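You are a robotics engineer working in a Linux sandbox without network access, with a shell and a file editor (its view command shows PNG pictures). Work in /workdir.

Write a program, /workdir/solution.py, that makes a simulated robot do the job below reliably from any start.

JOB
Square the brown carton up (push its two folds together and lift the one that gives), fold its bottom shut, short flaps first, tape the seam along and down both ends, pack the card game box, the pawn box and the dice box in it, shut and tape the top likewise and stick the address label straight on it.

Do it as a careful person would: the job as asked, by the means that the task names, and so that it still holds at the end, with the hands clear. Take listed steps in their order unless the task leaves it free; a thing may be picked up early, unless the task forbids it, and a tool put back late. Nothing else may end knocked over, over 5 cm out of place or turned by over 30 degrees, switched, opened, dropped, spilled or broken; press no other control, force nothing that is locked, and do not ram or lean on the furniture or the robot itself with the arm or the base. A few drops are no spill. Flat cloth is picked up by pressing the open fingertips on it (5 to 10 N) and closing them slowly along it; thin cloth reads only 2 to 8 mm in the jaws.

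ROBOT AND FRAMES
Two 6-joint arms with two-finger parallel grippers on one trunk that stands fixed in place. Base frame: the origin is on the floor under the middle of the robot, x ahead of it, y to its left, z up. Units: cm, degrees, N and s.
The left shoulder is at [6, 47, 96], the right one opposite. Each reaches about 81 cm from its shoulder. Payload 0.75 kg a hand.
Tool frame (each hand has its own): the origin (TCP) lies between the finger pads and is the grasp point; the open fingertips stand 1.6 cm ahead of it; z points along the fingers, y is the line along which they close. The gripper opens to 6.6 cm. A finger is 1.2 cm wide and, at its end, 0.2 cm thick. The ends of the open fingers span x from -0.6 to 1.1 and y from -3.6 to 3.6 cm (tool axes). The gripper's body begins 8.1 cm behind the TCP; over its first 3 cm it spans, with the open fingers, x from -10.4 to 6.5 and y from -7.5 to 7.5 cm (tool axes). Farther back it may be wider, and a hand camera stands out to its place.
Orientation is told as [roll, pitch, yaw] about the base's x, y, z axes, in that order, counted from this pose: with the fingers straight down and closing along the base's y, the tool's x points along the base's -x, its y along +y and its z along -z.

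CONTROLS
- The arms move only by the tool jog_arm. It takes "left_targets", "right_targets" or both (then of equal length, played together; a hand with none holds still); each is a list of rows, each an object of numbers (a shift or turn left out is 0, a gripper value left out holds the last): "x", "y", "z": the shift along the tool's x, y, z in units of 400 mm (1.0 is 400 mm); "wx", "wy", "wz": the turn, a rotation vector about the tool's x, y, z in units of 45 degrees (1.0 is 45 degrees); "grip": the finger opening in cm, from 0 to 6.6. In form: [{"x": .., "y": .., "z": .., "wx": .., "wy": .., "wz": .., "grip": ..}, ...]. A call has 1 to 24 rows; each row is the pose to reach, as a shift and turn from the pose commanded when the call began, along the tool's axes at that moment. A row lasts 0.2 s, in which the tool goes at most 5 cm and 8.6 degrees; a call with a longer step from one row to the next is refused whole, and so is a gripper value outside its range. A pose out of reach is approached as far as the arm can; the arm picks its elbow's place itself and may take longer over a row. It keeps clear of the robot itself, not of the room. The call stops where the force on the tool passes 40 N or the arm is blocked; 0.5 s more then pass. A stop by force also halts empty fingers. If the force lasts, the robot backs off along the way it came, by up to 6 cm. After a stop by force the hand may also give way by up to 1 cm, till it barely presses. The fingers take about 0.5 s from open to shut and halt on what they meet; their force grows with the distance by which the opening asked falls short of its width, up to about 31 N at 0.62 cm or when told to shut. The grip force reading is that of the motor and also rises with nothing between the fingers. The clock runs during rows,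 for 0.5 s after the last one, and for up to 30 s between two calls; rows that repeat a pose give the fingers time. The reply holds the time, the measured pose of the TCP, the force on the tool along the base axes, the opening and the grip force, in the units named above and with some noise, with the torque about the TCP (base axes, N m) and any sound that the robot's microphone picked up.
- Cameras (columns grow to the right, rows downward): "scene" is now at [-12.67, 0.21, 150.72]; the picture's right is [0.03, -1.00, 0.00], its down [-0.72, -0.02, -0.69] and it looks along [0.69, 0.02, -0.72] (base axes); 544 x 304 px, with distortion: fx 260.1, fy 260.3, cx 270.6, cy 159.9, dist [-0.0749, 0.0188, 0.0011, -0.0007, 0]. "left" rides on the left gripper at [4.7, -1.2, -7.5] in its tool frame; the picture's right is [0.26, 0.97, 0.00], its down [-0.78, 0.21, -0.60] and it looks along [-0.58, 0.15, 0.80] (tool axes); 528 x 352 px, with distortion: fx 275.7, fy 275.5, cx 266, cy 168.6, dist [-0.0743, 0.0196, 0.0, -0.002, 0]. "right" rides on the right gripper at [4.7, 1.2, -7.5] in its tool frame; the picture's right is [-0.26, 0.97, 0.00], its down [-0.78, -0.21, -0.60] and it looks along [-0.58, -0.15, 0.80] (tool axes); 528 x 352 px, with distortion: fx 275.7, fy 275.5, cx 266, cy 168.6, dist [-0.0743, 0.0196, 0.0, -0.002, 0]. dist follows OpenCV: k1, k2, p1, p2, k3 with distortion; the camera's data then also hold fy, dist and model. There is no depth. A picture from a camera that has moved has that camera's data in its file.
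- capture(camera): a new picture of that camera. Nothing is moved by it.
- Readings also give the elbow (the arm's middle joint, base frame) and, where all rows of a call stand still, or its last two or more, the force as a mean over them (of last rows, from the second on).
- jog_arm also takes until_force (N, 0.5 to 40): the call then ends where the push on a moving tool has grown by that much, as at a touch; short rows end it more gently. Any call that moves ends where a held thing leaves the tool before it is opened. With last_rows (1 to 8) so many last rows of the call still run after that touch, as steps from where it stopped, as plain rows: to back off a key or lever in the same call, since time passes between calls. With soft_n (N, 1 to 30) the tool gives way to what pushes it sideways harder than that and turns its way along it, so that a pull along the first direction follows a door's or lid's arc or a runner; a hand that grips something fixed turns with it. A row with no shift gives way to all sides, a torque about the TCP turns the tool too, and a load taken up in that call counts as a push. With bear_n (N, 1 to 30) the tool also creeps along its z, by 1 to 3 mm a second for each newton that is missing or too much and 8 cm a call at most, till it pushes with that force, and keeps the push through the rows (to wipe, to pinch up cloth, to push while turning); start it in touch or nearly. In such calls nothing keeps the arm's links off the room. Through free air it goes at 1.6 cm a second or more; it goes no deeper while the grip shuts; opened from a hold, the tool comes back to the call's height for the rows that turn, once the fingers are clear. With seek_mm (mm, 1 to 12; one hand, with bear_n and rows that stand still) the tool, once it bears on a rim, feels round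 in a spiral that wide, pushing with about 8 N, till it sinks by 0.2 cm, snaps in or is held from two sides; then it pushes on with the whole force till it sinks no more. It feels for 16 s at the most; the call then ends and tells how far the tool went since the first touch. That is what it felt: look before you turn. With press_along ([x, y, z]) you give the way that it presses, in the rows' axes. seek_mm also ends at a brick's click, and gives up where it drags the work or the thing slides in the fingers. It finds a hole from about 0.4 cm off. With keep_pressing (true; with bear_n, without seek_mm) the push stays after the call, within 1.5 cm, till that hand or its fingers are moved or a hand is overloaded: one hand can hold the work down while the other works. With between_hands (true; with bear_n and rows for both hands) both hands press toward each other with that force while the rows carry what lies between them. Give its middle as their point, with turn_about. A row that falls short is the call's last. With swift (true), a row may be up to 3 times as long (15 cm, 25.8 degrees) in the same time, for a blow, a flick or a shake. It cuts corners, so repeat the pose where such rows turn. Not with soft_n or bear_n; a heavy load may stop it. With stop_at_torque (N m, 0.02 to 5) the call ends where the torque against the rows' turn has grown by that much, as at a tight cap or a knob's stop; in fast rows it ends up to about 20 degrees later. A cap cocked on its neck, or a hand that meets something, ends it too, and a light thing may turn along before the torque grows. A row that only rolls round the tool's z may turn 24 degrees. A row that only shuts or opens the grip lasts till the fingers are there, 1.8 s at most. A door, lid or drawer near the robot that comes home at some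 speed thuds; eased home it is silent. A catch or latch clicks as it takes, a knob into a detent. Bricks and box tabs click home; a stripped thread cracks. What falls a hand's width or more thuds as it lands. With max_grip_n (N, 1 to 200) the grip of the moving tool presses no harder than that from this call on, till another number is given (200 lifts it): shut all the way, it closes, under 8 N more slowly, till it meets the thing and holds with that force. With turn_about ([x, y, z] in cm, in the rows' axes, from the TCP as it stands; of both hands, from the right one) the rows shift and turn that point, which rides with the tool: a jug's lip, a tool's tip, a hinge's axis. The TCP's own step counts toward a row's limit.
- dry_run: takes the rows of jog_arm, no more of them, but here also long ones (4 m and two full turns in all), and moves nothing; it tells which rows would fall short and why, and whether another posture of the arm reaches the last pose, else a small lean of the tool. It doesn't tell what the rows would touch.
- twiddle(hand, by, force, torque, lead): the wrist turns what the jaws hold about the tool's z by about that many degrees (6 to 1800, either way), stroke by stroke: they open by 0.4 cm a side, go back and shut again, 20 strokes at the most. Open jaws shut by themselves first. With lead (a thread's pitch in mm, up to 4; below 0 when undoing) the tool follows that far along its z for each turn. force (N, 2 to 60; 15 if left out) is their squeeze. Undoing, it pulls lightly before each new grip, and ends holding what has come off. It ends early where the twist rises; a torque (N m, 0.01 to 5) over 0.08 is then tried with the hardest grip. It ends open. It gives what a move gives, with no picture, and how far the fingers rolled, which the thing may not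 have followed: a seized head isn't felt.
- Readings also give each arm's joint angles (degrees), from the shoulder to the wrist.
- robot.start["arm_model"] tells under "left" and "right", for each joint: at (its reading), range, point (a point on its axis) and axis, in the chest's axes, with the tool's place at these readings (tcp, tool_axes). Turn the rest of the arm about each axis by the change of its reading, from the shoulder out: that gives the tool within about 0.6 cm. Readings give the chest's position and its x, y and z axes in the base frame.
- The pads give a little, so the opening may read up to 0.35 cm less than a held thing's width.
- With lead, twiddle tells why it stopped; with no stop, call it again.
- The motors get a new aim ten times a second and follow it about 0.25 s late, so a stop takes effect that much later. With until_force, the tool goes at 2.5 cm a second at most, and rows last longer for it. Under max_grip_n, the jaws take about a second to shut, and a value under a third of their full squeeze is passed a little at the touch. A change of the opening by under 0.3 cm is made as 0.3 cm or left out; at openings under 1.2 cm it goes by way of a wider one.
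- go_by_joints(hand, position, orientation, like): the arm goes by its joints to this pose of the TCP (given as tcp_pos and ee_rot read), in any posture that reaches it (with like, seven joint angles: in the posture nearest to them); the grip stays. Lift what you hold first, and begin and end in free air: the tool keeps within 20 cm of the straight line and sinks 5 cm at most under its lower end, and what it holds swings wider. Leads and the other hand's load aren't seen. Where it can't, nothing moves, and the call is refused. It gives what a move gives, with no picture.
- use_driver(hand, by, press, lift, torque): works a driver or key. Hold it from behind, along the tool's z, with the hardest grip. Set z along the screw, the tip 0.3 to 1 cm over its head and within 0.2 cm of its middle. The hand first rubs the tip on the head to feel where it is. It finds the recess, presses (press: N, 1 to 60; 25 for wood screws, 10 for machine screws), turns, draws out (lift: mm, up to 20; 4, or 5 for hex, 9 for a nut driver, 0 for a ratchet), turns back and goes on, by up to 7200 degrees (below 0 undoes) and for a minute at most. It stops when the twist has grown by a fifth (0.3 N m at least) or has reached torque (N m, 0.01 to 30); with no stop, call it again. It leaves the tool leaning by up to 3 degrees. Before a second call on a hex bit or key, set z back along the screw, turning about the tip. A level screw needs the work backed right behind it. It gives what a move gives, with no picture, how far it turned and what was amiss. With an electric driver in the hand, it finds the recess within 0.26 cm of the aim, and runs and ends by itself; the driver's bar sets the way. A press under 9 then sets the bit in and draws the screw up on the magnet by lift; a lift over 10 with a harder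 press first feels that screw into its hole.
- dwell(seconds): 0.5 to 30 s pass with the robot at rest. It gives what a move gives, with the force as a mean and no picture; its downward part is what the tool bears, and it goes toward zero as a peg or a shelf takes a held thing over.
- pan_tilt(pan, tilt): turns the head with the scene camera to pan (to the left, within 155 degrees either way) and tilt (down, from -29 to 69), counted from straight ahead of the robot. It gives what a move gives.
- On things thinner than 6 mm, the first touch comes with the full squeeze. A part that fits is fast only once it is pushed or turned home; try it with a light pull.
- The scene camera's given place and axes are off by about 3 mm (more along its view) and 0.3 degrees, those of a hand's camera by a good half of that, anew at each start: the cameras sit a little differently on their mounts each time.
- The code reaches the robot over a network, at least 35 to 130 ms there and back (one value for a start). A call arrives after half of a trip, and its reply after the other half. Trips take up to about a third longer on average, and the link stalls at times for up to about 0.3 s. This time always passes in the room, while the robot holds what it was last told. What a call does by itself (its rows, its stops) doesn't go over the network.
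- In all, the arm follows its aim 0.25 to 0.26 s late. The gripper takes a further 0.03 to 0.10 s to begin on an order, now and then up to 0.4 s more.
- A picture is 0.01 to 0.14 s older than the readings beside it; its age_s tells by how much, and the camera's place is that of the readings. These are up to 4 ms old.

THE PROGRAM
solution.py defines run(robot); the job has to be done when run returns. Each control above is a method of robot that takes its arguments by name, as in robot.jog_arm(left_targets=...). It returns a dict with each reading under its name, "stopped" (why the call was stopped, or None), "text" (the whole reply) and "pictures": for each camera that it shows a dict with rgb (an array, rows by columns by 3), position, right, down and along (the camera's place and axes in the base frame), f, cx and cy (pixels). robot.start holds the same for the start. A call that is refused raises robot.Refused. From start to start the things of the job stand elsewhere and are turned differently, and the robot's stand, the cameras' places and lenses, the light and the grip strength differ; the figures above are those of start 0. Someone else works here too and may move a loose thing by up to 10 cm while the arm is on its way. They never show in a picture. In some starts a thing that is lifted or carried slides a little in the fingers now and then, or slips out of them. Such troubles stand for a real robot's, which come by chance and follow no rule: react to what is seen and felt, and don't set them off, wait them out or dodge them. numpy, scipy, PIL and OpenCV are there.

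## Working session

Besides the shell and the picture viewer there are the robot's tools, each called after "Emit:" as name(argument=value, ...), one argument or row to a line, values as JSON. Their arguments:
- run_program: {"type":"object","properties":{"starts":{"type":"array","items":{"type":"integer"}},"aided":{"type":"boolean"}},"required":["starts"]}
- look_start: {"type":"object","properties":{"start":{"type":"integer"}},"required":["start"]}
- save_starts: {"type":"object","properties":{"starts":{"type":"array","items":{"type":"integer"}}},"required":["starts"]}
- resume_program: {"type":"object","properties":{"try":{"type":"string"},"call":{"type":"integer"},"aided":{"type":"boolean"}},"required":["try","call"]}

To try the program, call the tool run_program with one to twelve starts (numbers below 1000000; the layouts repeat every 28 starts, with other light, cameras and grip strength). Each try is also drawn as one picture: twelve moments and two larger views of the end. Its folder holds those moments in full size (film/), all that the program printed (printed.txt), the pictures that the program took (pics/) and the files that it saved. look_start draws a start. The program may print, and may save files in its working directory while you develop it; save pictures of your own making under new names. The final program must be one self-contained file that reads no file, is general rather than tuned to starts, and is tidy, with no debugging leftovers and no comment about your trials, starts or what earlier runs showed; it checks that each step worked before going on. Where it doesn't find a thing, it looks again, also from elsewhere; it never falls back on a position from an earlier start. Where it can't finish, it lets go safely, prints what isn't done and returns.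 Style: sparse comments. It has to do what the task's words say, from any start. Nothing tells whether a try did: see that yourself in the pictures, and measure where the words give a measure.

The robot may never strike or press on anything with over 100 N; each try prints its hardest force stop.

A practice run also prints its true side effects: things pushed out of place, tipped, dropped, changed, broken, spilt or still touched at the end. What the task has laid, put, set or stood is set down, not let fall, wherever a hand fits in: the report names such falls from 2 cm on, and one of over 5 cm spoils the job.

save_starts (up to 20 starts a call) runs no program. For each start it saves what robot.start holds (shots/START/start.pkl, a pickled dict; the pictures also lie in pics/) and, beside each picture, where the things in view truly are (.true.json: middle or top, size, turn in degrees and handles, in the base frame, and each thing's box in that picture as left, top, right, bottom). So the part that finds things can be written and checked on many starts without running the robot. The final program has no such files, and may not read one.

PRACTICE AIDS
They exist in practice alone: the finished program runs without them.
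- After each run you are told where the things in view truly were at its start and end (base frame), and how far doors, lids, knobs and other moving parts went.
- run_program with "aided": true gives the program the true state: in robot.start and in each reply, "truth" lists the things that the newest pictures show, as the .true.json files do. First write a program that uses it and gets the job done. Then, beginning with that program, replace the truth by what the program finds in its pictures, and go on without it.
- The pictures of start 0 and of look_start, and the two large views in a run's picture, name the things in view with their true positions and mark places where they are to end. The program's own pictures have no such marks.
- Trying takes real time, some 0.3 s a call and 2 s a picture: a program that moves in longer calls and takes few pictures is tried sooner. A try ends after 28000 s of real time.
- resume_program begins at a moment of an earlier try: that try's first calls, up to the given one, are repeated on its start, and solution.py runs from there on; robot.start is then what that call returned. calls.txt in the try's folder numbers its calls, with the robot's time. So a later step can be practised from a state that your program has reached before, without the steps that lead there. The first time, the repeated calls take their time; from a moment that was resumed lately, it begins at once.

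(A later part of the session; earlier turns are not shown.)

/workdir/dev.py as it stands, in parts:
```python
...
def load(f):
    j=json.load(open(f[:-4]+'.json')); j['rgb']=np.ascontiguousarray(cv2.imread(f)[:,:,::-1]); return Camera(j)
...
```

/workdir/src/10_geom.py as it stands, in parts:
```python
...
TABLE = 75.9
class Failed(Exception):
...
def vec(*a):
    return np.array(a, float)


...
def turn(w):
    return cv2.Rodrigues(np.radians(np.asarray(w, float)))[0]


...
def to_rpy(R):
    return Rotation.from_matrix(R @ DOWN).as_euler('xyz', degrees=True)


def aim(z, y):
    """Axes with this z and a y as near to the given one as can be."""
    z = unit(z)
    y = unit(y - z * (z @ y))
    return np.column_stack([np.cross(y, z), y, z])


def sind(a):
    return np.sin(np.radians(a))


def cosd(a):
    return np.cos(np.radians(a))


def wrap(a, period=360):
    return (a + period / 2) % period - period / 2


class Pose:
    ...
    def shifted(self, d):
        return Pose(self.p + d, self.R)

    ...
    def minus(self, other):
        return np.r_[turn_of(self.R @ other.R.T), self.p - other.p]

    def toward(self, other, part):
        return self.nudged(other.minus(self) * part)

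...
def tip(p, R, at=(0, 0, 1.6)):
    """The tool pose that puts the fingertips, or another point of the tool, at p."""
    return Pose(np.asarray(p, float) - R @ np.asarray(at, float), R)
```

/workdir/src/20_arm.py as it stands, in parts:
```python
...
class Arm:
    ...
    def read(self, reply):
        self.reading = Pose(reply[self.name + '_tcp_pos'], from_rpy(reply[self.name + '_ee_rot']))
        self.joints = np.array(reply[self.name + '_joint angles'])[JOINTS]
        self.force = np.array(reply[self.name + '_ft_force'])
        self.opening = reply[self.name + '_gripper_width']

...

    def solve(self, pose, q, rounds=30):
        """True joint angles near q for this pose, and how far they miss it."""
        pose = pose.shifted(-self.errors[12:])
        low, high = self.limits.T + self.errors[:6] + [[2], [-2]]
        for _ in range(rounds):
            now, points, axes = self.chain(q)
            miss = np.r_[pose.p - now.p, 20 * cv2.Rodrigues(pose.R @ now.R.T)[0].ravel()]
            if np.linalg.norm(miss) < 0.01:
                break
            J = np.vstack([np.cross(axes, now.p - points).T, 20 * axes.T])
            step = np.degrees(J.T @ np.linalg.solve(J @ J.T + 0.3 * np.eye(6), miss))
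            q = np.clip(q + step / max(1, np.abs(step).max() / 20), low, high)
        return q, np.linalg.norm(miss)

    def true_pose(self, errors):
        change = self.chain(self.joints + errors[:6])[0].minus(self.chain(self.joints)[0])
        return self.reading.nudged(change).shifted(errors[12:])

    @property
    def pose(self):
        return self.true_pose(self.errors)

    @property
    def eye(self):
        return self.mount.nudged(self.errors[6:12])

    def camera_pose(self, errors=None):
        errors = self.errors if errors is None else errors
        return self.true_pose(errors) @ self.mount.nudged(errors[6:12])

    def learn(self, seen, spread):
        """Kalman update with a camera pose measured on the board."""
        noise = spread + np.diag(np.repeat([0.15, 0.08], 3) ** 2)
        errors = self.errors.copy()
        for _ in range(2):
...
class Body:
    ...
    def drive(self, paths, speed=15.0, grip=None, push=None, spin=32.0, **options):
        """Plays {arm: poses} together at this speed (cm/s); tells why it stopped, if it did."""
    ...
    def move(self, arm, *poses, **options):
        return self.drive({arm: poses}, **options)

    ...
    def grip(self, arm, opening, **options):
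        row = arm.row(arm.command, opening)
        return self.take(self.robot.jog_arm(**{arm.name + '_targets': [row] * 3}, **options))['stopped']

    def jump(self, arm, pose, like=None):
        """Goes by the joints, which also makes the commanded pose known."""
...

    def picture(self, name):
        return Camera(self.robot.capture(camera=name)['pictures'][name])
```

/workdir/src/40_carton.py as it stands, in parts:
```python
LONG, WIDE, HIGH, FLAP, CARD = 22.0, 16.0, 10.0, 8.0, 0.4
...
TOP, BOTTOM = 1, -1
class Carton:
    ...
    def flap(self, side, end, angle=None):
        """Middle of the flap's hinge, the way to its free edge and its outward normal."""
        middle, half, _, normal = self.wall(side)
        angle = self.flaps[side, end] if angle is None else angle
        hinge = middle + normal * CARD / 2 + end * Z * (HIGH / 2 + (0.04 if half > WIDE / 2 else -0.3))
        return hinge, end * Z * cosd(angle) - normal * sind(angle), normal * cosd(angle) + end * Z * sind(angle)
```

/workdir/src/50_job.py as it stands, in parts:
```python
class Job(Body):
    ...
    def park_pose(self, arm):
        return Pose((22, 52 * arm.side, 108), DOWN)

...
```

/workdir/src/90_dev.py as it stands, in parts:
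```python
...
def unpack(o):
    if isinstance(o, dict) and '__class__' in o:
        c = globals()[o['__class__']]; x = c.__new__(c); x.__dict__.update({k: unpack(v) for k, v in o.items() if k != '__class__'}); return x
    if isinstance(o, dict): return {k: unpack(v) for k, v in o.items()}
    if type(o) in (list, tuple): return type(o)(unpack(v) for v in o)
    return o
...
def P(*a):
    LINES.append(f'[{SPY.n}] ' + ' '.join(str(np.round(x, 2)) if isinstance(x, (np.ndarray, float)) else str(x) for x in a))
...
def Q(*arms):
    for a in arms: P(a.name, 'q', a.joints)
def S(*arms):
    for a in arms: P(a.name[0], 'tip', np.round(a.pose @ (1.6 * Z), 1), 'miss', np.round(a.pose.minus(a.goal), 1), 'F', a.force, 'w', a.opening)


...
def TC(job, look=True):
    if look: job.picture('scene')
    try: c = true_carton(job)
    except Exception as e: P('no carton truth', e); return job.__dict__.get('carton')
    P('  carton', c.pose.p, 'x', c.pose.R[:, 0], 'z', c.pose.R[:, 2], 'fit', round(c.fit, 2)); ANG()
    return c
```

View /workdir/tmp/m.png

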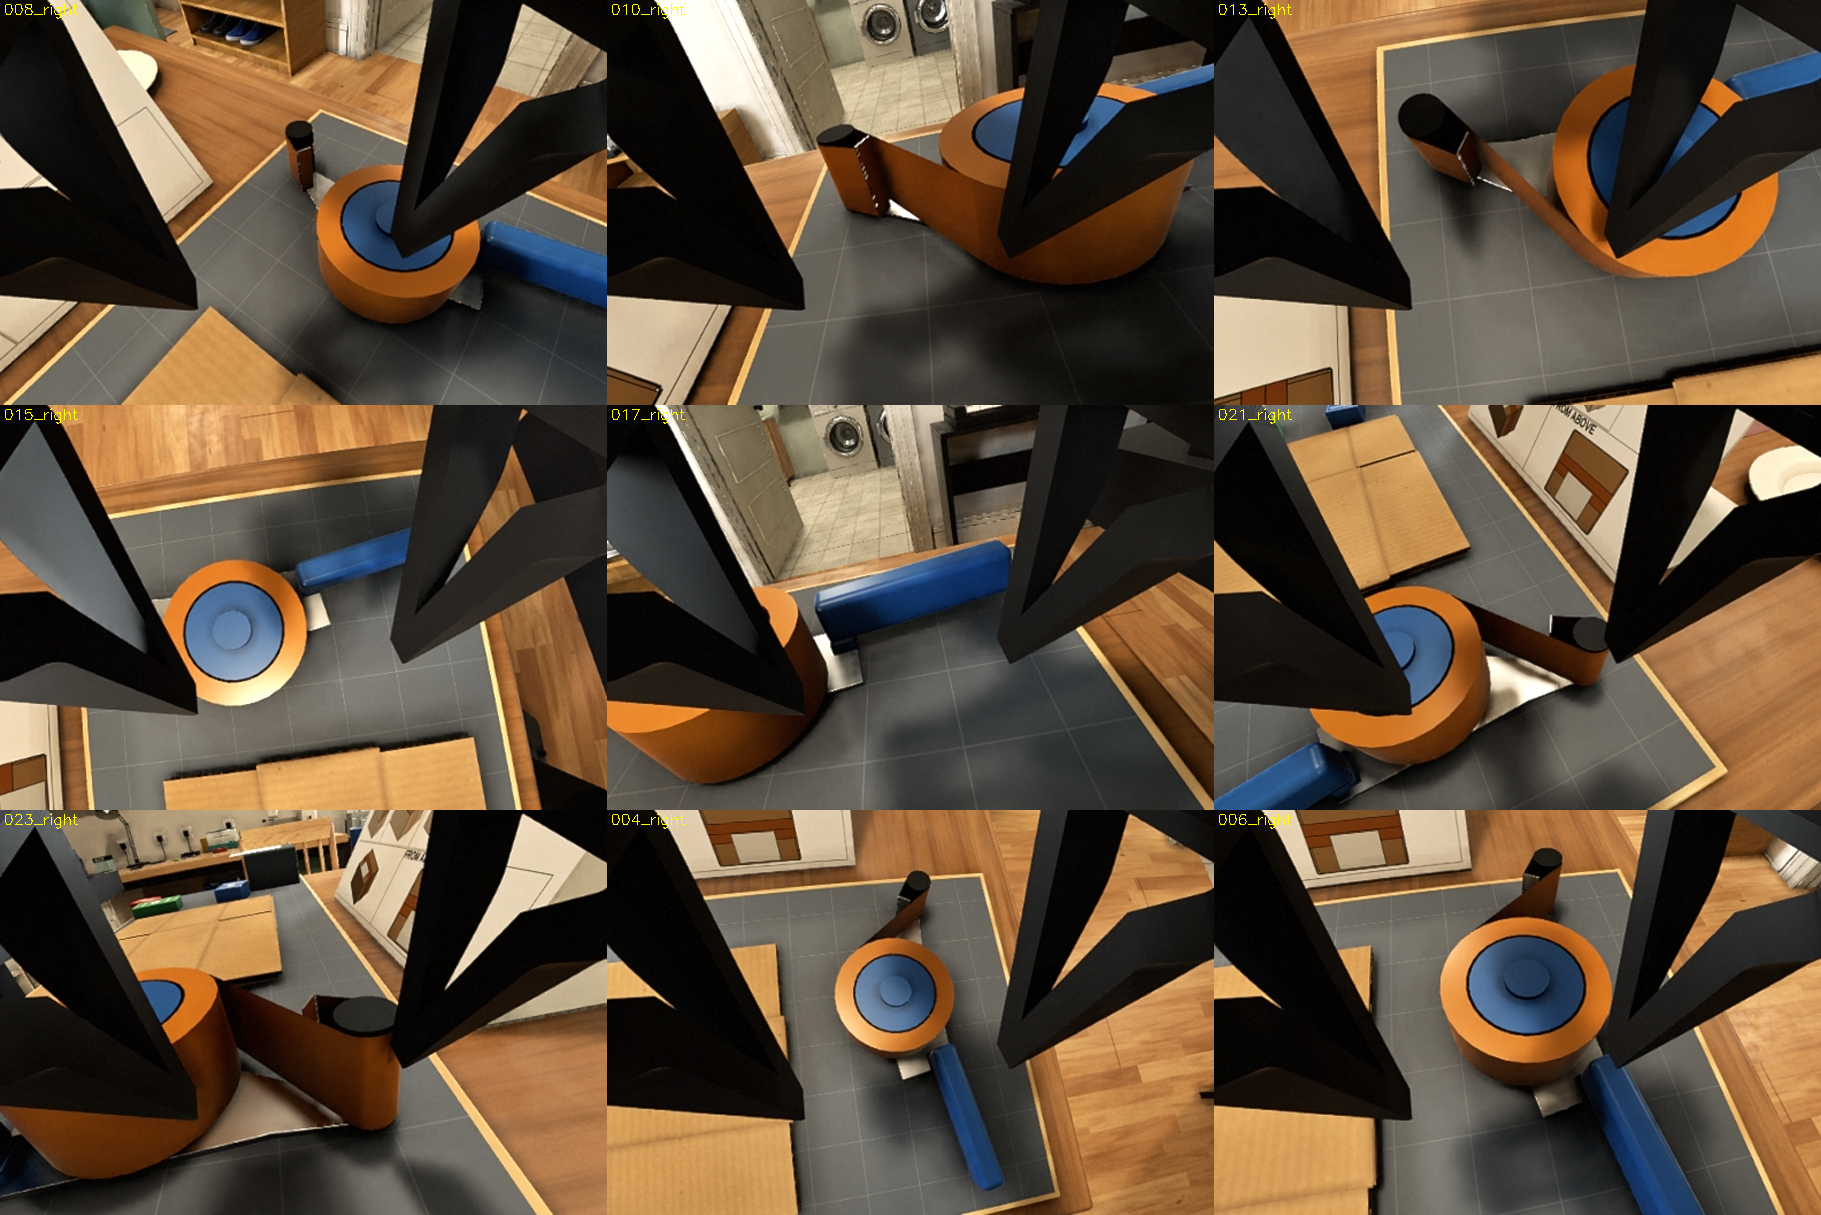

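```bash
cd /workdir && cat > exp/b.py <<'E'
def experiment(j):
    L, R = j.left, j.right
    c = TC(j)
    def hand(K, bend, depth=2.5, a=35):
        h, d, n = c.flap('back', BOTTOM, -bend)
        z = -d * cosd(a) + X * sind(a)
        return K @ tip(h + d * (FLAP - depth) + X * 1.0, aim(z, n * SG))
    SG = 1
    K = c.pose
    j.drive({L: [j.park_pose(L)], R: [hand(K.shifted(6 * Z), 0, -6), hand(K, 0, -3)]}, grip={R: 4}); S(R); Q(R)
    j.move(R, hand(K, 0), speed=6); S(R)
    j.grip(R, 0); S(R); TC(j)
    xc = vec(cosd(-22), sind(-22), 0)
    end = Pose(j.board @ vec(-2, 4, 13.05), np.column_stack([xc, np.cross(-Z, xc), -Z]))
    mid = Pose(K.p + 6 * Z, turn(K.R @ X * 45) @ K.R)
    R.load = (0.1, vec(0, 0, 10))
    j.move(R, hand(mid, 25), speed=8); S(R); TC(j)
    j.move(R, hand(end.shifted(4 * Z), 25), speed=8); S(R); TC(j); Q(R)
    R.load = (0.0, vec(0, 0, 10))
    j.move(R, hand(end, 0), speed=3); S(R); TC(j)
    j.grip(R, 4); TC(j)
    j.move(R, hand(end, 0, -4), speed=8); TC(j)
E
./mk exp/b.py 021_start0 45;  python3 dry.py v | grep -v wall | head -40
```

```text
Traceback (most recent call last):
  File "solution.py", line 622, in run
    experiment(job)
    ~~~~~~~~~~^^^^^
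  File "solution.py", line 667, in experiment
    j.drive({L: [j.park_pose(L)], R: [hand(K.shifted(6 * Z), 0, -6), hand(K, 0, -3)]}, grip={R: 4}); S(R); Q(R)
    ~~~~~~~^^^^^^^^^^^^^^^^^^^^^^^^^^^^^^^^^^^^^^^^^^^^^^^^^^^^^^^^^^^^^^^^^^^^^^^^^^^^^^^^^^^^^^^^
  File "solution.py", line 325, in drive
    plans = {arm: arm.plan(poses[1:], [arm.push + (pushes[arm] - arm.push) * min(1, i / ramp)
                  ~~~~~~~~^^^^^^^^^^^^^^^^^^^^^^^^^^^^^^^^^^^^^^^^^^^^^^^^^^^^^^^^^^^^^^^^^^^
  File "solution.py", line 285, in plan
    raise Failed(f'the {self.name} hand cannot reach {np.round(pose.p)}')
sol.Failed: the right hand cannot reach [ 32. -23.  99.]

[46] real time 0.11
 time 1
[46]   carton [ 46.76 -17.5   84.2 ] x [0.1  1.   0.01] z [ 1.   -0.1   0.01] fit 1.09
[46] Traceback (most recent call last):
  File "solution.py", line 622, in run
    experiment(job)
    ~~~~~~~~~~^^^^^
  File "solution.py", line 667, in experiment
    j.drive({L: [j.park_pose(L)], R: [hand(K.shifted(6 * Z), 0, -6), hand(K, 0, -3)]}, grip={R: 4}); S(R); Q(R)
    ~~~~~~~^^^^^^^^^^^^^^^^^^^^^^^^^^^^^^^^^^^^^^^^^^^^^^^^^^^^^^^^^^^^^^^^^^^^^^^^^^^^^^^^^^^^^^^^
  File "solution.py", line 325, in drive
    plans = {arm: arm.plan(poses[1:], [arm.push + (pushes[arm] - arm.push) * min(1, i / ramp)
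                  ~~~~~~~~^^^^^^^^^^^^^^^^^^^^^^^^^^^^^^^^^^^^^^^^^^^^^^^^^^^^^^^^^^^^^^^^^^^
                                       for i in range(1, len(poses))]) for arm, poses in fine.items()}
                                       ^^^^^^^^^^^^^^^^^^^^^^^^^^^^^^^
  File "solution.py", line 285, in plan
    raise Failed(f'the {self.name} hand cannot reach {np.round(pose.p)}')
sol.Failed: the right hand cannot reach [ 32. -23.  99.]

[46] real time 0.05
 time 1
```

```bash
cd /workdir && cat > lib.py <<'E'
# offline access to the library: from lib import *
import glob, pickle, os
exec(''.join(open(f).read() for f in sorted(glob.glob('/workdir/src/[1-9]*.py'))))
def snap(run, n):
    old = pickle.load(open(f'/workdir/runs/{run}/dev.pkl', 'rb'))
    job = Job.__new__(Job); job.__dict__.update(unpack(pickle.loads(old['snaps'][n]))); return job, old
E
python3 - <<'E'
from lib import *
j,old=snap('021_start0',45)
for a in (j.left,j.right):
    print(a.limits.T); print(a.home); print(a.joints, a.pose.p, to_rpy(a.pose.R)); print(a.points); print(a.axes)
E
```

```text
[[-175. -104.    2. -175. -105. -175.]
 [ 175.   70.  178.  175.  126.  175.]]
[51.47 14.15 72.05  0.06 94.82 51.24]
[ 23.3  28.5  82.4  45.   64.7 -94. ] [48.72 15.61 94.84] [ -0.11 -44.97 -96.33]
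[[  6.    47.    91.2 ]
 [  6.    47.    96.01]
 [ 14.17  36.74 123.64]
 [ 26.6   21.13 124.97]
 [ 32.81  13.33 125.63]
 [ 32.69  13.47 115.16]]
[[ 0.    0.   -1.  ]
 [ 0.78  0.62  0.  ]
 [ 0.78  0.62  0.  ]
 [-0.62  0.78 -0.07]
 [ 0.78  0.62 -0.  ]
 [ 0.01 -0.01  1.  ]]
[[-175. -104.    2. -175. -105. -175.]
 [ 175.   70.  178.  175.  126.  175.]]
[59.97  9.69 76.1   0.01 95.09 59.72]
[ 6.5  5.5 90.6  9.9 83.3  9.3] [ 44.64 -39.04 102.46] [10.2   0.21 -6.25]
[[  6.   -47.    91.21]
 [  6.   -47.    96.01]
 [ 11.46 -37.55 124.58]
 [ 21.45 -20.28 126.05]
 [ 26.44 -11.65 126.78]
 [ 26.36 -11.78 116.31]]
[[ 0.    0.    1.  ]
 [-0.87  0.5   0.  ]
 [-0.87  0.5   0.  ]
 [ 0.5   0.86  0.07]
 [-0.87  0.5   0.  ]
 [-0.01 -0.01 -1.  ]]
```

```bash
cd /workdir && python3 - <<'E'
s=open('src/20_arm.py').read()
s=s.replace('''    def solve(self, pose, q, rounds=30):
        """True joint angles near q for this pose, and how far they miss it."""
        pose = pose.shifted(-self.errors[12:])
        low, high = self.limits.T + self.errors[:6] + [[2], [-2]]
''','''    @property
    def bounds(self):
        return self.limits.T + self.errors[:6] + [[2], [-2]]

    def solve(self, pose, q, rounds=30, free_wrist=False):
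        """True joint angles near q for this pose, and how far they miss it."""
        pose = pose.shifted(-self.errors[12:])
        low, high = self.bounds + free_wrist * np.outer([-999, 999], [0, 0, 0, 1, 1, 1])
''')
s=s.replace('''    def true_pose(self, errors):''','''    def postures(self, pose):
        """The joint angles for this pose with the wrist bent either way."""
        wrist = pose @ (-20 * Z) - self.points[1]
        seed = vec(-self.side * np.degrees(np.arctan2(wrist[1], wrist[0])), 10, 90, 0, 60, 0)
        q, miss = self.solve(pose, seed, rounds=80, free_wrist=True)
        both = [wrap(q), wrap(q * [1, 1, 1, 1, -1, 1] + [0, 0, 0, 180, 0, 180])]
        return [q for q, miss in (self.solve(pose, q) for q in both) if miss < 0.3]

    def follow(self, q, poses):
        """Joint angles along straight legs through the poses; None if out of reach or if the wrist would whirl."""
        track = [q]
        for a, b in zip(poses, poses[1:]):
            gap = b.minus(a)
            count = int(max(np.linalg.norm(gap[:3]) / 8, np.linalg.norm(gap[3:]) / 3)) + 1
            for i in range(count):
                q, miss = self.solve(a.toward(b, (i + 1) / count), q)
                if miss > 0.5 or np.abs(q - track[-1]).max() > 25:
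                    return None
                track.append(q)
        return np.array(track)

    def best_track(self, poses):
        """The easiest way through the poses from any posture, with its cost."""
        tracks = [t for t in (self.follow(q, poses) for q in self.postures(poses[0])) if t is not None]
        costs = [np.abs(np.diff(t, axis=0)).max(initial=0) + np.abs(t[0] - self.goal_joints).max() / 20
                 + np.maximum(15 - np.minimum(t - self.bounds[0], self.bounds[1] - t), 0).max() for t in tracks]
        return (tracks[np.argmin(costs)], min(costs)) if tracks else (None, np.inf)

    def true_pose(self, errors):''')
s=s.replace('''    def picture(self, name):''','''    def reach(self, arm, pose, then=(), **options):
        """Goes to the pose in a posture from which the further poses can be followed."""
        track, _ = arm.best_track([pose, *then])
        if track is None:
            raise Failed(f'the {arm.name} arm has no posture for the work at {np.round(pose.p)}')
        straight = arm.follow(arm.goal_joints, [arm.goal, pose])
        if straight is None or np.abs(straight[-1] - track[0]).max() > 20:
            self.jump(arm, pose, track[0])
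        return self.move(arm, pose, **options)

    def picture(self, name):''')
open('src/20_arm.py','w').write(s)
E
cat > exp/b.py <<'E'
def experiment(j):
    L, R = j.left, j.right
    c = TC(j)
    def hand(K, bend, depth=2.5, a=35):
        h, d, n = c.flap('back', BOTTOM, -bend)
        z = -d * cosd(a) + X * sind(a)
        return K @ tip(h + d * (FLAP - depth) + X * 1.0, aim(z, n * SG))
    K = c.pose
    xc = vec(cosd(-22), sind(-22), 0)
    end = Pose(j.board @ vec(-2, 4, 13.05), np.column_stack([xc, np.cross(-Z, xc), -Z]))
    mid = Pose(K.p + 6 * Z, turn(K.R @ X * 45) @ K.R)
    for SG in (1, -1):
        way = [hand(K.shifted(10 * Z), 0, -6), hand(K, 0, -3), hand(K, 0), hand(mid, 25), hand(end.shifted(4 * Z), 25), hand(end, 0)]
        t, cost = R.best_track(way); P(SG, cost, None if t is None else t[::5].round())
    SG = 1
    way = [hand(K.shifted(10 * Z), 0, -6), hand(K, 0, -3), hand(K, 0), hand(mid, 25), hand(end.shifted(4 * Z), 25), hand(end, 0)]
    j.move(L, j.park_pose(L))
    j.reach(R, way[0], way[1:], grip=4)
    j.move(R, way[1]); S(R); Q(R)
    j.move(R, hand(K, 0), speed=6); S(R)
    j.grip(R, 0); S(R); TC(j)
    R.load = (0.1, vec(0, 0, 10))
    j.move(R, hand(mid, 25), speed=8); S(R); TC(j)
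    j.move(R, hand(end.shifted(4 * Z), 25), speed=8); S(R); TC(j); Q(R)
    R.load = (0.0, vec(0, 0, 10))
    j.move(R, hand(end, 0), speed=3); S(R); TC(j)
    j.grip(R, 4); TC(j)
    j.move(R, hand(end, 0, -4), speed=8); TC(j)
E
./mk exp/b.py 021_start0 45;  python3 dry.py v | grep -v wall | head -40
```

```text
Traceback (most recent call last):
  File "solution.py", line 664, in run
    experiment(job)
    ~~~~~~~~~~^^^^^
  File "solution.py", line 717, in experiment
    j.reach(R, way[0], way[1:], grip=4)
    ~~~~~~~^^^^^^^^^^^^^^^^^^^^^^^^^^^^
  File "solution.py", line 411, in reach
    raise Failed(f'the {arm.name} arm has no posture for the work at {np.round(pose.p)}')
sol.Failed: the right arm has no posture for the work at [ 26. -16. 102.]

[47] real time 0.09
 time 5
left [-15. -37.  90.  -4.  58. -89.] [ 22.  20. 122.  43.  98. -15.]
[46]   carton [ 46.76 -17.5   84.2 ] x [0.1  1.   0.01] z [ 1.   -0.1   0.01] fit 1.09
[46] 1 inf None
[46] -1 inf None
[47] Traceback (most recent call last):
  File "solution.py", line 664, in run
    experiment(job)
    ~~~~~~~~~~^^^^^
  File "solution.py", line 717, in experiment
    j.reach(R, way[0], way[1:], grip=4)
    ~~~~~~~^^^^^^^^^^^^^^^^^^^^^^^^^^^^
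  File "solution.py", line 411, in reach
    raise Failed(f'the {arm.name} arm has no posture for the work at {np.round(pose.p)}')
sol.Failed: the right arm has no posture for the work at [ 26. -16. 102.]

[47] real time 0.09
 time 5
left [-15. -37.  90.  -4.  58. -89.] [ 22.  20. 122.  43.  98. -15.]
```

```bash
cd /workdir && sed -i 's/        t, cost = R.best_track(way); P(SG.*/        for w in way: P(SG, w.p, w.R[:,2], [q.round() for q in R.postures(w)])/' exp/b.py && ./mk exp/b.py 021_start0 45 >/dev/null;  python3 dry.py v | grep -v wall | head -14
```

```text
[46]   carton [ 46.76 -17.5   84.2 ] x [0.1  1.   0.01] z [ 1.   -0.1   0.01] fit 1.09
[46] 1 [ 26.34 -16.47 102.15] [0.87 0.49 0.01] [array([ 82.,  -4., 149.,  57., -70.,  61.]), array([  82.,   -4.,  149., -123.,   70., -119.])]
[46] 1 [ 29.33 -16.77  92.17] [0.87 0.49 0.01] [array([ 73.,  22., 149.,  44., -85.,  84.]), array([  73.,   22.,  149., -136.,   85.,  -96.])]
[46] 1 [ 34.8  -17.3   92.22] [0.87 0.49 0.01] [array([ 60.,  23., 146.,  31., -81.,  84.]), array([  60.,   23.,  146., -149.,   81.,  -96.])]
[46] 1 [ 46.38 -18.53 105.9 ] [ 0.34  0.55 -0.76] [array([ 27.,   4.,  94.,  26.,  48., 105.]), array([  27.,    4.,   94., -154.,  -49.,  -75.])]
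[46] 1 [ 41.41 -23.04 104.16] [ 0.66  0.11 -0.74] [array([ 44.,  -7., 112., -34.,  44., -88.]), array([ 44.,  -7., 112., 146., -44.,  92.])]
[46] 1 [ 42.48 -20.37 100.8 ] [ 0.53 -0.21 -0.82] [array([ 50.,  10.,  94., -36.,  68., -97.]), array([ 50.,  10.,  94., 144., -68.,  83.])]
[46] -1 [ 26.34 -16.47 102.15] [0.87 0.49 0.01] [array([  82.,   -4.,  149., -123.,   70.,   61.]), array([  82.,   -4.,  149.,   57.,  -70., -119.])]
[46] -1 [ 29.33 -16.77  92.17] [0.87 0.49 0.01] [array([  74.,   22.,  149., -136.,   85.,   84.]), array([ 73.,  22., 149.,  44., -85., -96.])]
[46] -1 [ 34.8  -17.3   92.22] [0.87 0.49 0.01] [array([  60.,   23.,  146., -149.,   81.,   84.]), array([ 60.,  23., 146.,  31., -81., -96.])]
[46] -1 [ 46.38 -18.53 105.9 ] [ 0.34  0.55 -0.76] [array([ 27.,   4.,  94.,  26.,  49., -75.]), array([  27.,    4.,   94., -154.,  -49.,  105.])]
[46] -1 [ 41.41 -23.04 104.16] [ 0.66  0.11 -0.74] [array([ 44.,  -7., 112., -34.,  44.,  92.]), array([ 44.,  -7., 112., 146., -44., -88.])]
[46] -1 [ 42.48 -20.37 100.8 ] [ 0.53 -0.21 -0.82] [array([ 50.,  10.,  94., -36.,  68.,  83.]), array([ 50.,  10.,  94., 144., -68., -97.])]
[47] Traceback (most recent call last):
```

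```bash
cd /workdir && cat > exp/b.py <<'E'
def experiment(j):
    L, R = j.left, j.right
    c = TC(j)
    def hand(K, bend, depth=2.5, a=10):
        h, d, n = c.flap('back', BOTTOM, -bend)
        z = -d * cosd(a) + X * sind(a)
        return K @ tip(h + d * (FLAP - depth) + X * 1.0, aim(z, n * SG))
    K = c.pose
    goal = j.board @ vec(-2, 4, 0)
    yaw = -22 - K.yaw
    def at(t, lift):
        phi = 90 * t
        p = K.p + (goal - K.p) * t; p[2] = TABLE + 13.05 * sind(phi) + 8.3 * cosd(phi) + lift
        return Pose(p, turn(Z * yaw * t) @ turn(K.R @ X * phi) @ K.R)
    for SG in (-1, 1):
        way = [hand(K.shifted(6 * Z), 20, -6), hand(K, 20, -3), hand(K, 20)] + [hand(at(t, 4), 25) for t in (0, .25, .5, .75, 1)] + [hand(at(1, 0), 0)]
        t, cost = R.best_track(way); P(SG, cost, None if t is None else t[::5].round())
        if t is not None: break
    j.move(L, j.park_pose(L))
    j.reach(R, way[0], way[1:], grip=5)
    j.move(R, way[1].shifted(-1.5 * Z)); S(R); Q(R)
    j.move(R, way[2].shifted(-1.5 * Z), speed=6); S(R)
    j.move(R, way[2], grip=0, speed=2); S(R); TC(j)
    R.load = (0.1, vec(0, 0, 10))
    j.move(R, *way[3:5], speed=8); S(R); TC(j)
    j.move(R, *way[5:8], speed=8); S(R); TC(j); Q(R)
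    R.load = (0.0, vec(0, 0, 10))
    j.move(R, way[8], speed=3); S(R); TC(j)
    j.grip(R, 4); TC(j)
    j.move(R, hand(at(1, 0), 0, -4), speed=8); TC(j)
E
./mk exp/b.py 021_start0 45;  python3 dry.py v | grep -v wall | head -40
```

```text
ok time 29
left [-15. -37.  90.  -4.  58. -89.] [ 22.  20. 122.  43.  98. -15.]
right [ 11. -13.  35. -99.  56.   2.] [ 86.  32. 132.   7. 107.  61.]
[46]   carton [ 46.76 -17.5   84.2 ] x [0.1  1.   0.01] z [ 1.   -0.1   0.01] fit 1.09
[46] -1 16.18 [[ 85.  -3. 126. -79.  72.  34.]
 [ 70.  11. 130. -97.  60.  52.]
 [ 64.   7. 100. -57.  65.  14.]
 [ 52.  23.  57. -31.  92.   5.]
 [ 40.  25.  47. -11. 100.  22.]
 [ 32.   5.  84.   3.  71.  44.]
 [ 38.  11.  85.  -7.  74.  61.]]
[49] r tip [ 31.4 -16.1  94.5] miss [ 0.1 -0.2  0.2  0.1  0.   0. ] F [0 0 0] w 5.0
[49] right q [ 79.75   8.71 132.18 -89.76  66.99  50.24]
[50] r tip [ 36.7 -16.2  93. ] miss [ 0.9 -0.4  0.1  0.2  0.4  0.4] F [0 0 0] w 5.0
[51] r tip [ 36.7 -16.3  95.4] miss [ 1.7 -0.6 -0.1  0.2  0.3  1.2] F [0 0 0] w 0.0
[52]   carton [ 46.76 -17.5   84.2 ] x [0.1  1.   0.01] z [ 1.   -0.1   0.01] fit 1.09
[53] r tip [ 42.2 -13.5 106.7] miss [ 0.8 -0.4 -0.1  0.2  0.1  0.7] F [0 0 0] w 0.0
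[54]   carton [ 46.76 -17.5   84.2 ] x [0.1  1.   0.01] z [ 1.   -0.1   0.01] fit 1.09
[55] r tip [ 42.4 -22.8 104.2] miss [ 1.2 -1.3 -0.5 -0.1 -0.1  1.1] F [0 0 0] w 0.0
[56]   carton [ 46.76 -17.5   84.2 ] x [0.1  1.   0.01] z [ 1.   -0.1   0.01] fit 1.09
[56] right q [ 30.52  -4.11 100.18   7.07  57.69  50.3 ]
[57] r tip [ 43.5 -20.3 100.2] miss [ 0.4 -0.9 -0.1  0.2  0.2  0.6] F [0 0 0] w 0.0
[58]   carton [ 46.76 -17.5   84.2 ] x [0.1  1.   0.01] z [ 1.   -0.1   0.01] fit 1.09
[60]   carton [ 46.76 -17.5   84.2 ] x [0.1  1.   0.01] z [ 1.   -0.1   0.01] fit 1.09
[62]   carton [ 46.76 -17.5   84.2 ] x [0.1  1.   0.01] z [ 1.   -0.1   0.01] fit 1.09
[62] real time 0.23
 time 29
left [-15. -37.  90.  -4.  58. -89.] [ 22.  20. 122.  43.  98. -15.]
right [ 11. -13.  35. -99.  56.   2.] [ 86.  32. 132.   7. 107.  61.]
```

Emit:
resume_program(
  try="021_start0",
  call=45,
  aided=true,
)

```text
start 0: the program ran to its end; ended at 94 s after 17 calls; force stops 0; side effects: none; picture: runs/023_start0/film.png
truly, at the start (base frame, cm): card game box middle [38.0, 9.3, 77.0], turned -94.0 degrees; brown carton inside top [42.0, -8.8, 84.2], turned -97.0 degrees; pawn box middle [53.7, 5.5, 77.4], turned -16.0 degrees; dice box middle [33.9, 17.3, 76.9], turned -115.0 degrees; address label middle [60.5, 16.8, 83.4], turned -97.0 degrees; brown carton front bottom flap middle [37.4, -8.3, 76.1], turned to 0.0 degrees (shut 90.0, open 0.0); brown carton left bottom flap middle [38.1, -5.3, 76.7], turned to 0.0 degrees (shut 90.0, open 0.0); brown carton back bottom flap middle [35.6, -24.2, 77.0], turned to 0.0 degrees (shut 90.0, open 0.0); brown carton left wall middle [46.8, -6.3, 76.7], turned to 2.0 degrees (shut 90.0, open 0.0); brown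 carton back wall middle [44.6, -25.2, 77.0], turned to 178.0 degrees (shut 90.0, open 0.0); packing board middle [47.5, -17.5, 75.4], turned -97.0 degrees; label feeder middle [63.1, 16.5, 79.6], turned -97.0 degrees; brown carton left top flap middle [55.5, -7.3, 76.7], turned to 0.0 degrees (shut 90.0, open 0.0); brown carton front top flap middle [55.5, -10.4, 76.1], turned to 0.0 degrees (shut 90.0, open 0.0); brown carton back top flap middle [53.7, -26.2, 77.0], turned to 0.0 degrees (shut 90.0, open 0.0)
truly, at the end (base frame, cm): brown carton middle [50.7, -6.6, 89.0], turned 158.0 degrees; card game box middle [38.0, 9.3, 77.0], turned -94.0 degrees; brown carton inside top [47.6, -14.2, 93.5], turned 158.0 degrees; pawn box middle [54.8, 5.1, 77.4], turned -13.0 degrees; dice box middle [33.9, 17.3, 76.9], turned -115.0 degrees; address label middle [60.5, 16.8, 83.4], turned -97.0 degrees; brown carton back bottom flap middle [41.8, -20.3, 98.2], turned to 0.3 degrees (shut 90.0, open 0.0); brown carton right bottom flap middle [35.9, -9.2, 97.8], turned to 0.0 degrees (shut 90.0, open 0.0); brown carton left bottom flap middle [56.6, -17.8, 97.8], turned to -0.0 degrees (shut 90.0, open 0.0); brown carton front bottom flap middle [50.7, -6.7, 98.2], turned to 0.8 degrees (shut 90.0, open 0.0); brown carton back wall middle [41.8, -20.3, 89.0], turned to 100.9 degrees (shut 90.0, open 0.0); brown carton right wall middle [35.9, -9.2, 89.0], turned to 79.1 degrees (shut 90.0, open 0.0); brown carton left wall middle [56.6, -17.8, 89.0], turned to 79.1 degrees (shut 90.0, open 0.0); brown carton back top flap middle [41.8, -20.3, 79.9], turned to 0.0 degrees (shut 90.0, open 0.0); brown carton right top flap middle [35.9, -9.2, 80.3], turned to 0.0 degrees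 (shut 90.0, open 0.0); brown carton left top flap middle [56.6, -17.8, 80.3], turned to -0.0 degrees (shut 90.0, open 0.0)
truly, parts that move: brown carton front bottom flap turns from 90 (shut) to 0 (open) degrees: 0 at the start, 0 to 0.8 on the way, 0.8 at the end; brown carton left bottom flap turns from 90 (shut) to 0 (open) degrees: 0 at the start, 0 to 0 on the way, -0 at the end; brown carton back bottom flap turns from 90 (shut) to 0 (open) degrees: 0 at the start, -10.9 to 0.3 on the way, 0.3 at the end; brown carton left wall turns from 90 (shut) to 0 (open) degrees: 2 at the start, 2 to 83.1 on the way, 79.1 at the end; brown carton back wall turns from 90 (shut) to 0 (open) degrees: 178 at the start, 96.9 to 178 on the way, 100.9 at the end; brown carton left top flap turns from 90 (shut) to 0 (open) degrees: 0 at the start, 0 to 0 on the way, -0 at the end; brown carton front top flap turns from 90 (shut) to 0 (open) degrees: 0 at the start, 0 to 0.7 on the way, 0.7 at the end; brown carton back top flap turns from 90 (shut) to 0 (open) degrees: 0 at the start, 0 to 0 on the way, 0 at the end
```

```bash
cd /workdir && ./lg; ./see 3 1 6
```

```text
runs/023_start0
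[46]   carton [ 46.67 -17.65  84.19] x [ 0.11  0.99 -0.  ] z [ 0.99 -0.11 -0.  ] fit 0.13
[46]   wall 83.1 bottom l=-0 r=0 b=0 top l=-0 r=0 b=0
[46] -1 17.12 [[ 85.  -3. 125. -77.  72.  32.]
 [ 70.  11. 129. -95.  60.  50.]
 [ 64.   8.  99. -56.  66.  12.]
 [ 52.  24.  55. -30.  94.   4.]
 [ 39.  26.  45. -11. 101.  21.]
 [ 31.   6.  84.   4.  71.  43.]
 [ 37.  11.  85.  -5.  74.  61.]]
[49] r tip [ 31.3 -16.   94.5] miss [-0.1  0.1 -0.2 -0.1 -0.1 -0.1] F [-0.8  1.1  1.8] w 5.0
[49] right q [ 80.1   8.7 131.  -87.3  67.3  47.8]
[50] r tip [ 36.6 -16.5  92.5] miss [-0.   0.2 -0.1  0.   0.  -0.2] F [-2.2 -3.6  1.7] w 5.0
[51] r tip [ 36.7 -16.6  94.2] miss [-0.5 -0.2 -0.1  0.2 -0.1 -0. ] F [ 1.1  0.4 -3.7] w 0.29
[52]   carton [ 46.35 -17.55  84.57] x [0.13 0.99 0.  ] z [ 0.99 -0.13 -0.07] fit 0.08
[52]   wall 79.4 bottom l=-0 r=0 f=1 b=-11 top r=0 b=0
[53] r tip [ 42.2 -13.7 105.8] miss [-0.2  0.2  0.4  0.  -0.1 -0.3] F [-1.5 -4.7 -2.2] w 0.24
[54]   carton [ 43.37 -14.33  92.73] x [ 0.54  0.84 -0.02] z [ 0.57 -0.39 -0.72] fit 0.09
[54]   wall 78.9 bottom l=-0 r=0 f=1 b=-1 top l=-0 r=0 b=0
[55] r tip [ 42.5 -22.9 102.7] miss [-0.   0.5 -0.   0.   0.  -0.2] F [5.2 1.7 0.4] w 0.24
[56]   carton [ 46.96 -12.23  96.16] x [ 0.93 -0.37 -0.02] z [ 0.12  0.35 -0.93] fit 0.14
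[56]   wall 78.9 bottom l=-0 r=0 f=1 b=-3 top l=-0 r=0 b=0
[56] right q [ 29.8  -2.3 100.2   8.4  58.2  48.9]
[57] r tip [ 43.4 -20.7  99.5] miss [ 0.  -0.3 -0.2  0.1  0.   0. ] F [-3.6 -3.7 -1.7] w 0.24
[58]   carton [ 46.73 -13.34  89.2 ] x [ 0.92 -0.38 -0.01] z [-0.01  0.01 -1.  ] fit 0.08
[58]   wall 79.0 bottom l=-0 r=0 f=1 b=0 top l=-0 r=0 b=0
[60]   carton [ 46.64 -13.33  89.05] x [ 0.92 -0.38  0.  ] z [ 0.  0. -1.] fit 0.12
[60]   wall 79.1 bottom l=-0 r=0 f=1 b=0 top l=-0 r=0 b=0
[62]   carton [ 46.64 -13.33  89.05] x [ 0.92 -0.38  0.  ] z [ 0.  0. -1.] fit 0.12
[62]   wall 79.1 bottom l=-0 r=0 f=1 b=0 top l=-0 r=0 b=0
[62] real time 46.2
```

View /workdir/tmp/m.png

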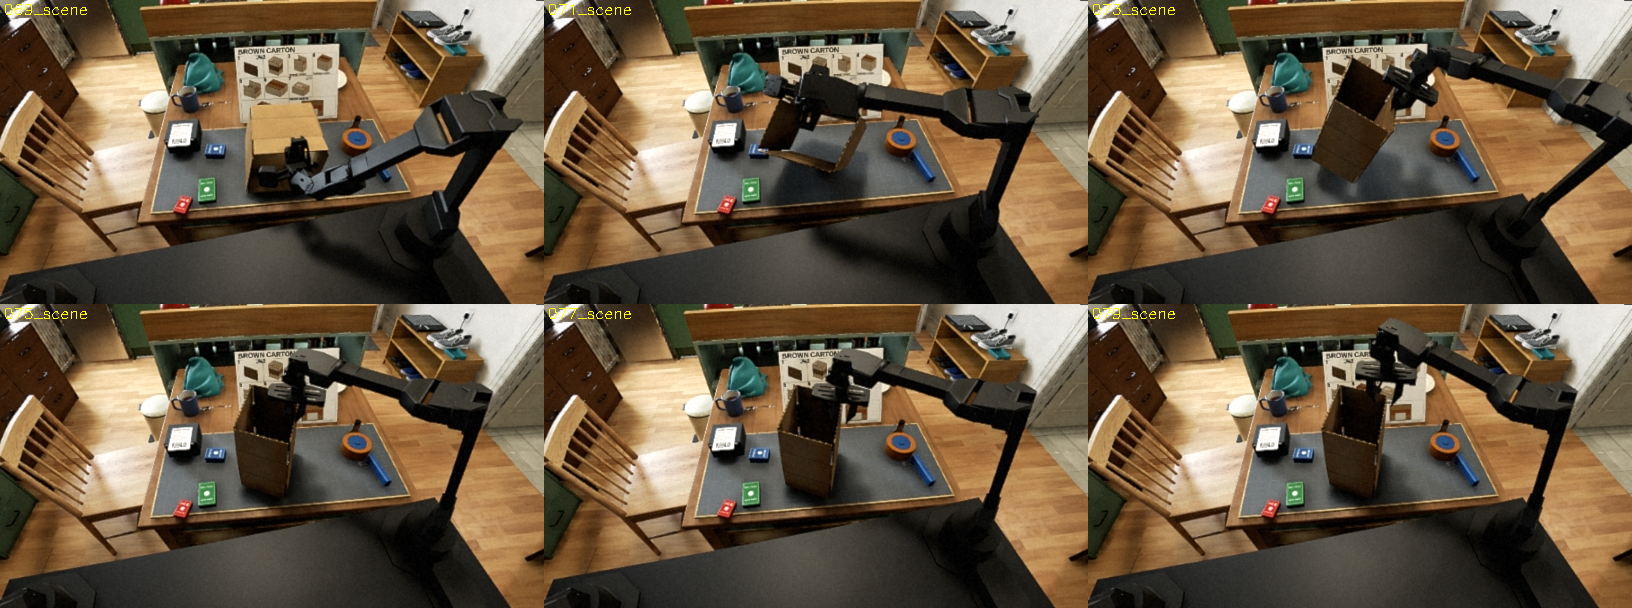

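```bash
cd /workdir
cp exp/b.py exp/stand.py; cat > exp/b.py <<'E'
def experiment(j):
    L, R = j.left, j.right
    c = TC(j); K = c.pose
    xc, yc = K.R[:, 0], K.R[:, 1]
    RL = aim(-Z * sind(40) + vec(cosd(-35), sind(-35), 0) * cosd(40), -yc)
    RR = aim(-Z * cosd(20) + vec(cosd(20), sind(20), 0) * sind(20), -yc)
    def at(side, a, Rt, off=0.5, r=6):
        h, d, n = c.flap(side, BOTTOM, a)
        return tip(K @ (h + d * r + n * off), Rt)
    def both(*angles, up=0, off=0.5):
        return {L: [at('right', a, RL, off).shifted(up * Z) for a in angles], R: [at('left', a, RR, off).shifted(up * Z) for a in angles]}
    j.move(R, R.goal.shifted(5 * Z))
    s = both(0, up=8, off=3)
    j.reach(R, s[R][0], grip=2); j.reach(L, s[L][0], grip=2); Q(L, R)
    j.drive(both(0, off=3)); S(L, R)
    j.drive(both(0, 15, 30), speed=4); S(L, R); TC(j)
    j.drive(both(45, 60), speed=4); S(L, R); TC(j)
    j.drive(both(75, 90), speed=4); S(L, R); TC(j)
    j.drive(both(75, 60, 45, 30), speed=4); S(L, R); TC(j)
    j.drive(both(45, 60, 75, 90, 105, 120), speed=4); S(L, R); TC(j); Q(L, R)
    j.drive(both(105, 90, 75, 60, 45), speed=4); S(L, R); TC(j)
    j.robot.dwell(seconds=5); TC(j)
E
./mk exp/b.py 023_start0 62
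```

```text
Traceback (most recent call last):
  File "solution.py", line 664, in run
    experiment(job)
    ~~~~~~~~~~^^^^^
  File "solution.py", line 713, in experiment
    j.reach(R, s[R][0], grip=2); j.reach(L, s[L][0], grip=2); Q(L, R)
    ~~~~~~~^^^^^^^^^^^^^^^^^^^^
  File "solution.py", line 411, in reach
    raise Failed(f'the {arm.name} arm has no posture for the work at {np.round(pose.p)}')
sol.Failed: the right arm has no posture for the work at [ 59. -20. 109.]

[64] real time 0.04
 time 2
right [ 39.  17.  51.  -9. 100.  56.] [ 39.  19.  59.  -9. 106.  57.]
```

```bash
cd /workdir && sed -i 's/RR = aim(-Z \* cosd(20) + vec(cosd(20), sind(20), 0) \* sind(20), -yc)/RR = aim(-Z * cosd(35) + vec(cosd(45), sind(45), 0) * sind(35), -yc)/; s/up=8, off=3/up=5, off=3/' exp/b.py; ./mk exp/b.py 023_start0 62
```

```text
ok time 32
right [22. 17. 51. -9. 32. 35.] [ 39.  26.  93.  16. 106.  57.]
left [ -6. -39.  56. -50.  36.  -8.] [ 72.  46. 122.  -1.  96.  77.]
```

Emit:
resume_program(
  try="023_start0",
  call=62,
  aided=true,
)

```text
start 0: the program ran to its end; ended at 120 s after 19 calls; force stops 0; side effects: swap carton front bottom is still touched; swap carton left bottom is still touched; swap carton right bottom is still touched; picture: runs/024_start0/film.png
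truly, at the start (base frame, cm): card game box middle [38.0, 9.3, 77.0], turned -94.0 degrees; brown carton inside top [42.0, -8.8, 84.2], turned -97.0 degrees; pawn box middle [53.7, 5.5, 77.4], turned -16.0 degrees; dice box middle [33.9, 17.3, 76.9], turned -115.0 degrees; address label middle [60.5, 16.8, 83.4], turned -97.0 degrees; brown carton front bottom flap middle [37.4, -8.3, 76.1], turned to 0.0 degrees (shut 90.0, open 0.0); brown carton left bottom flap middle [38.1, -5.3, 76.7], turned to 0.0 degrees (shut 90.0, open 0.0); brown carton back bottom flap middle [35.6, -24.2, 77.0], turned to 0.0 degrees (shut 90.0, open 0.0); brown carton left wall middle [46.8, -6.3, 76.7], turned to 2.0 degrees (shut 90.0, open 0.0); brown carton back wall middle [44.6, -25.2, 77.0], turned to 178.0 degrees (shut 90.0, open 0.0); packing board middle [47.5, -17.5, 75.4], turned -97.0 degrees; label feeder middle [63.1, 16.5, 79.6], turned -97.0 degrees; brown carton left top flap middle [55.5, -7.3, 76.7], turned to 0.0 degrees (shut 90.0, open 0.0); brown carton front top flap middle [55.5, -10.4, 76.1], turned to 0.0 degrees (shut 90.0, open 0.0); brown carton back top flap middle [53.7, -26.2, 77.0], turned to 0.0 degrees (shut 90.0, open 0.0)
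truly, at the end (base frame, cm): brown carton middle [47.1, -6.4, 91.8], turned -155.0 degrees; card game box middle [38.0, 9.3, 77.0], turned -94.0 degrees; brown carton inside top [50.8, -14.4, 94.8], turned -155.0 degrees; pawn box middle [54.8, 5.1, 77.4], turned -13.0 degrees; dice box middle [33.9, 17.3, 76.9], turned -115.0 degrees; address label middle [60.5, 16.8, 83.4], turned -97.0 degrees; brown carton left bottom flap middle [53.4, -9.9, 99.6], turned to 7.4 degrees (shut 90.0, open 0.0); brown carton right bottom flap middle [33.8, -19.3, 99.7], turned to 3.9 degrees (shut 90.0, open 0.0); brown carton front bottom flap middle [47.6, -7.4, 100.9], turned to -5.2 degrees (shut 90.0, open 0.0); brown carton left wall middle [53.2, -8.8, 91.0], turned to 34.4 degrees (shut 90.0, open 0.0); brown carton right wall middle [32.9, -17.8, 91.1], turned to 34.4 degrees (shut 90.0, open 0.0); brown carton back wall middle [39.0, -20.3, 90.3], turned to 145.6 degrees (shut 90.0, open 0.0); brown carton back bottom flap middle [40.7, -24.1, 97.6], turned to -45.4 degrees (shut 90.0, open 0.0); brown carton right top flap middle [32.2, -16.5, 82.5], turned to -0.8 degrees (shut 90.0, open 0.0); brown carton front top flap middle [46.4, -4.9, 82.8], turned to -0.5 degrees (shut 90.0, open 0.0); brown carton back top flap middle [38.3, -19.0, 81.3], turned to -1.4 degrees (shut 90.0, open 0.0)
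truly, parts that move: brown carton front bottom flap turns from 90 (shut) to 0 (open) degrees: 0 at the start, -14.1 to 0.8 on the way, -5.2 at the end; brown carton left bottom flap turns from 90 (shut) to 0 (open) degrees: 0 at the start, 0 to 18.6 on the way, 7.4 at the end; brown carton back bottom flap turns from 90 (shut) to 0 (open) degrees: 0 at the start, -91.9 to 0.3 on the way, -45.4 at the end; brown carton left wall turns from 90 (shut) to 0 (open) degrees: 2 at the start, 2 to 83.1 on the way, 34.4 at the end; brown carton back wall turns from 90 (shut) to 0 (open) degrees: 178 at the start, 96.9 to 178 on the way, 145.6 at the end; brown carton left top flap turns from 90 (shut) to 0 (open) degrees: 0 at the start, -1.3 to 0 on the way, -1.3 at the end; brown carton front top flap turns from 90 (shut) to 0 (open) degrees: 0 at the start, -0.6 to 4.6 on the way, -0.5 at the end; brown carton back top flap turns from 90 (shut) to 0 (open) degrees: 0 at the start, -11.4 to 0.2 on the way, -1.4 at the end
```

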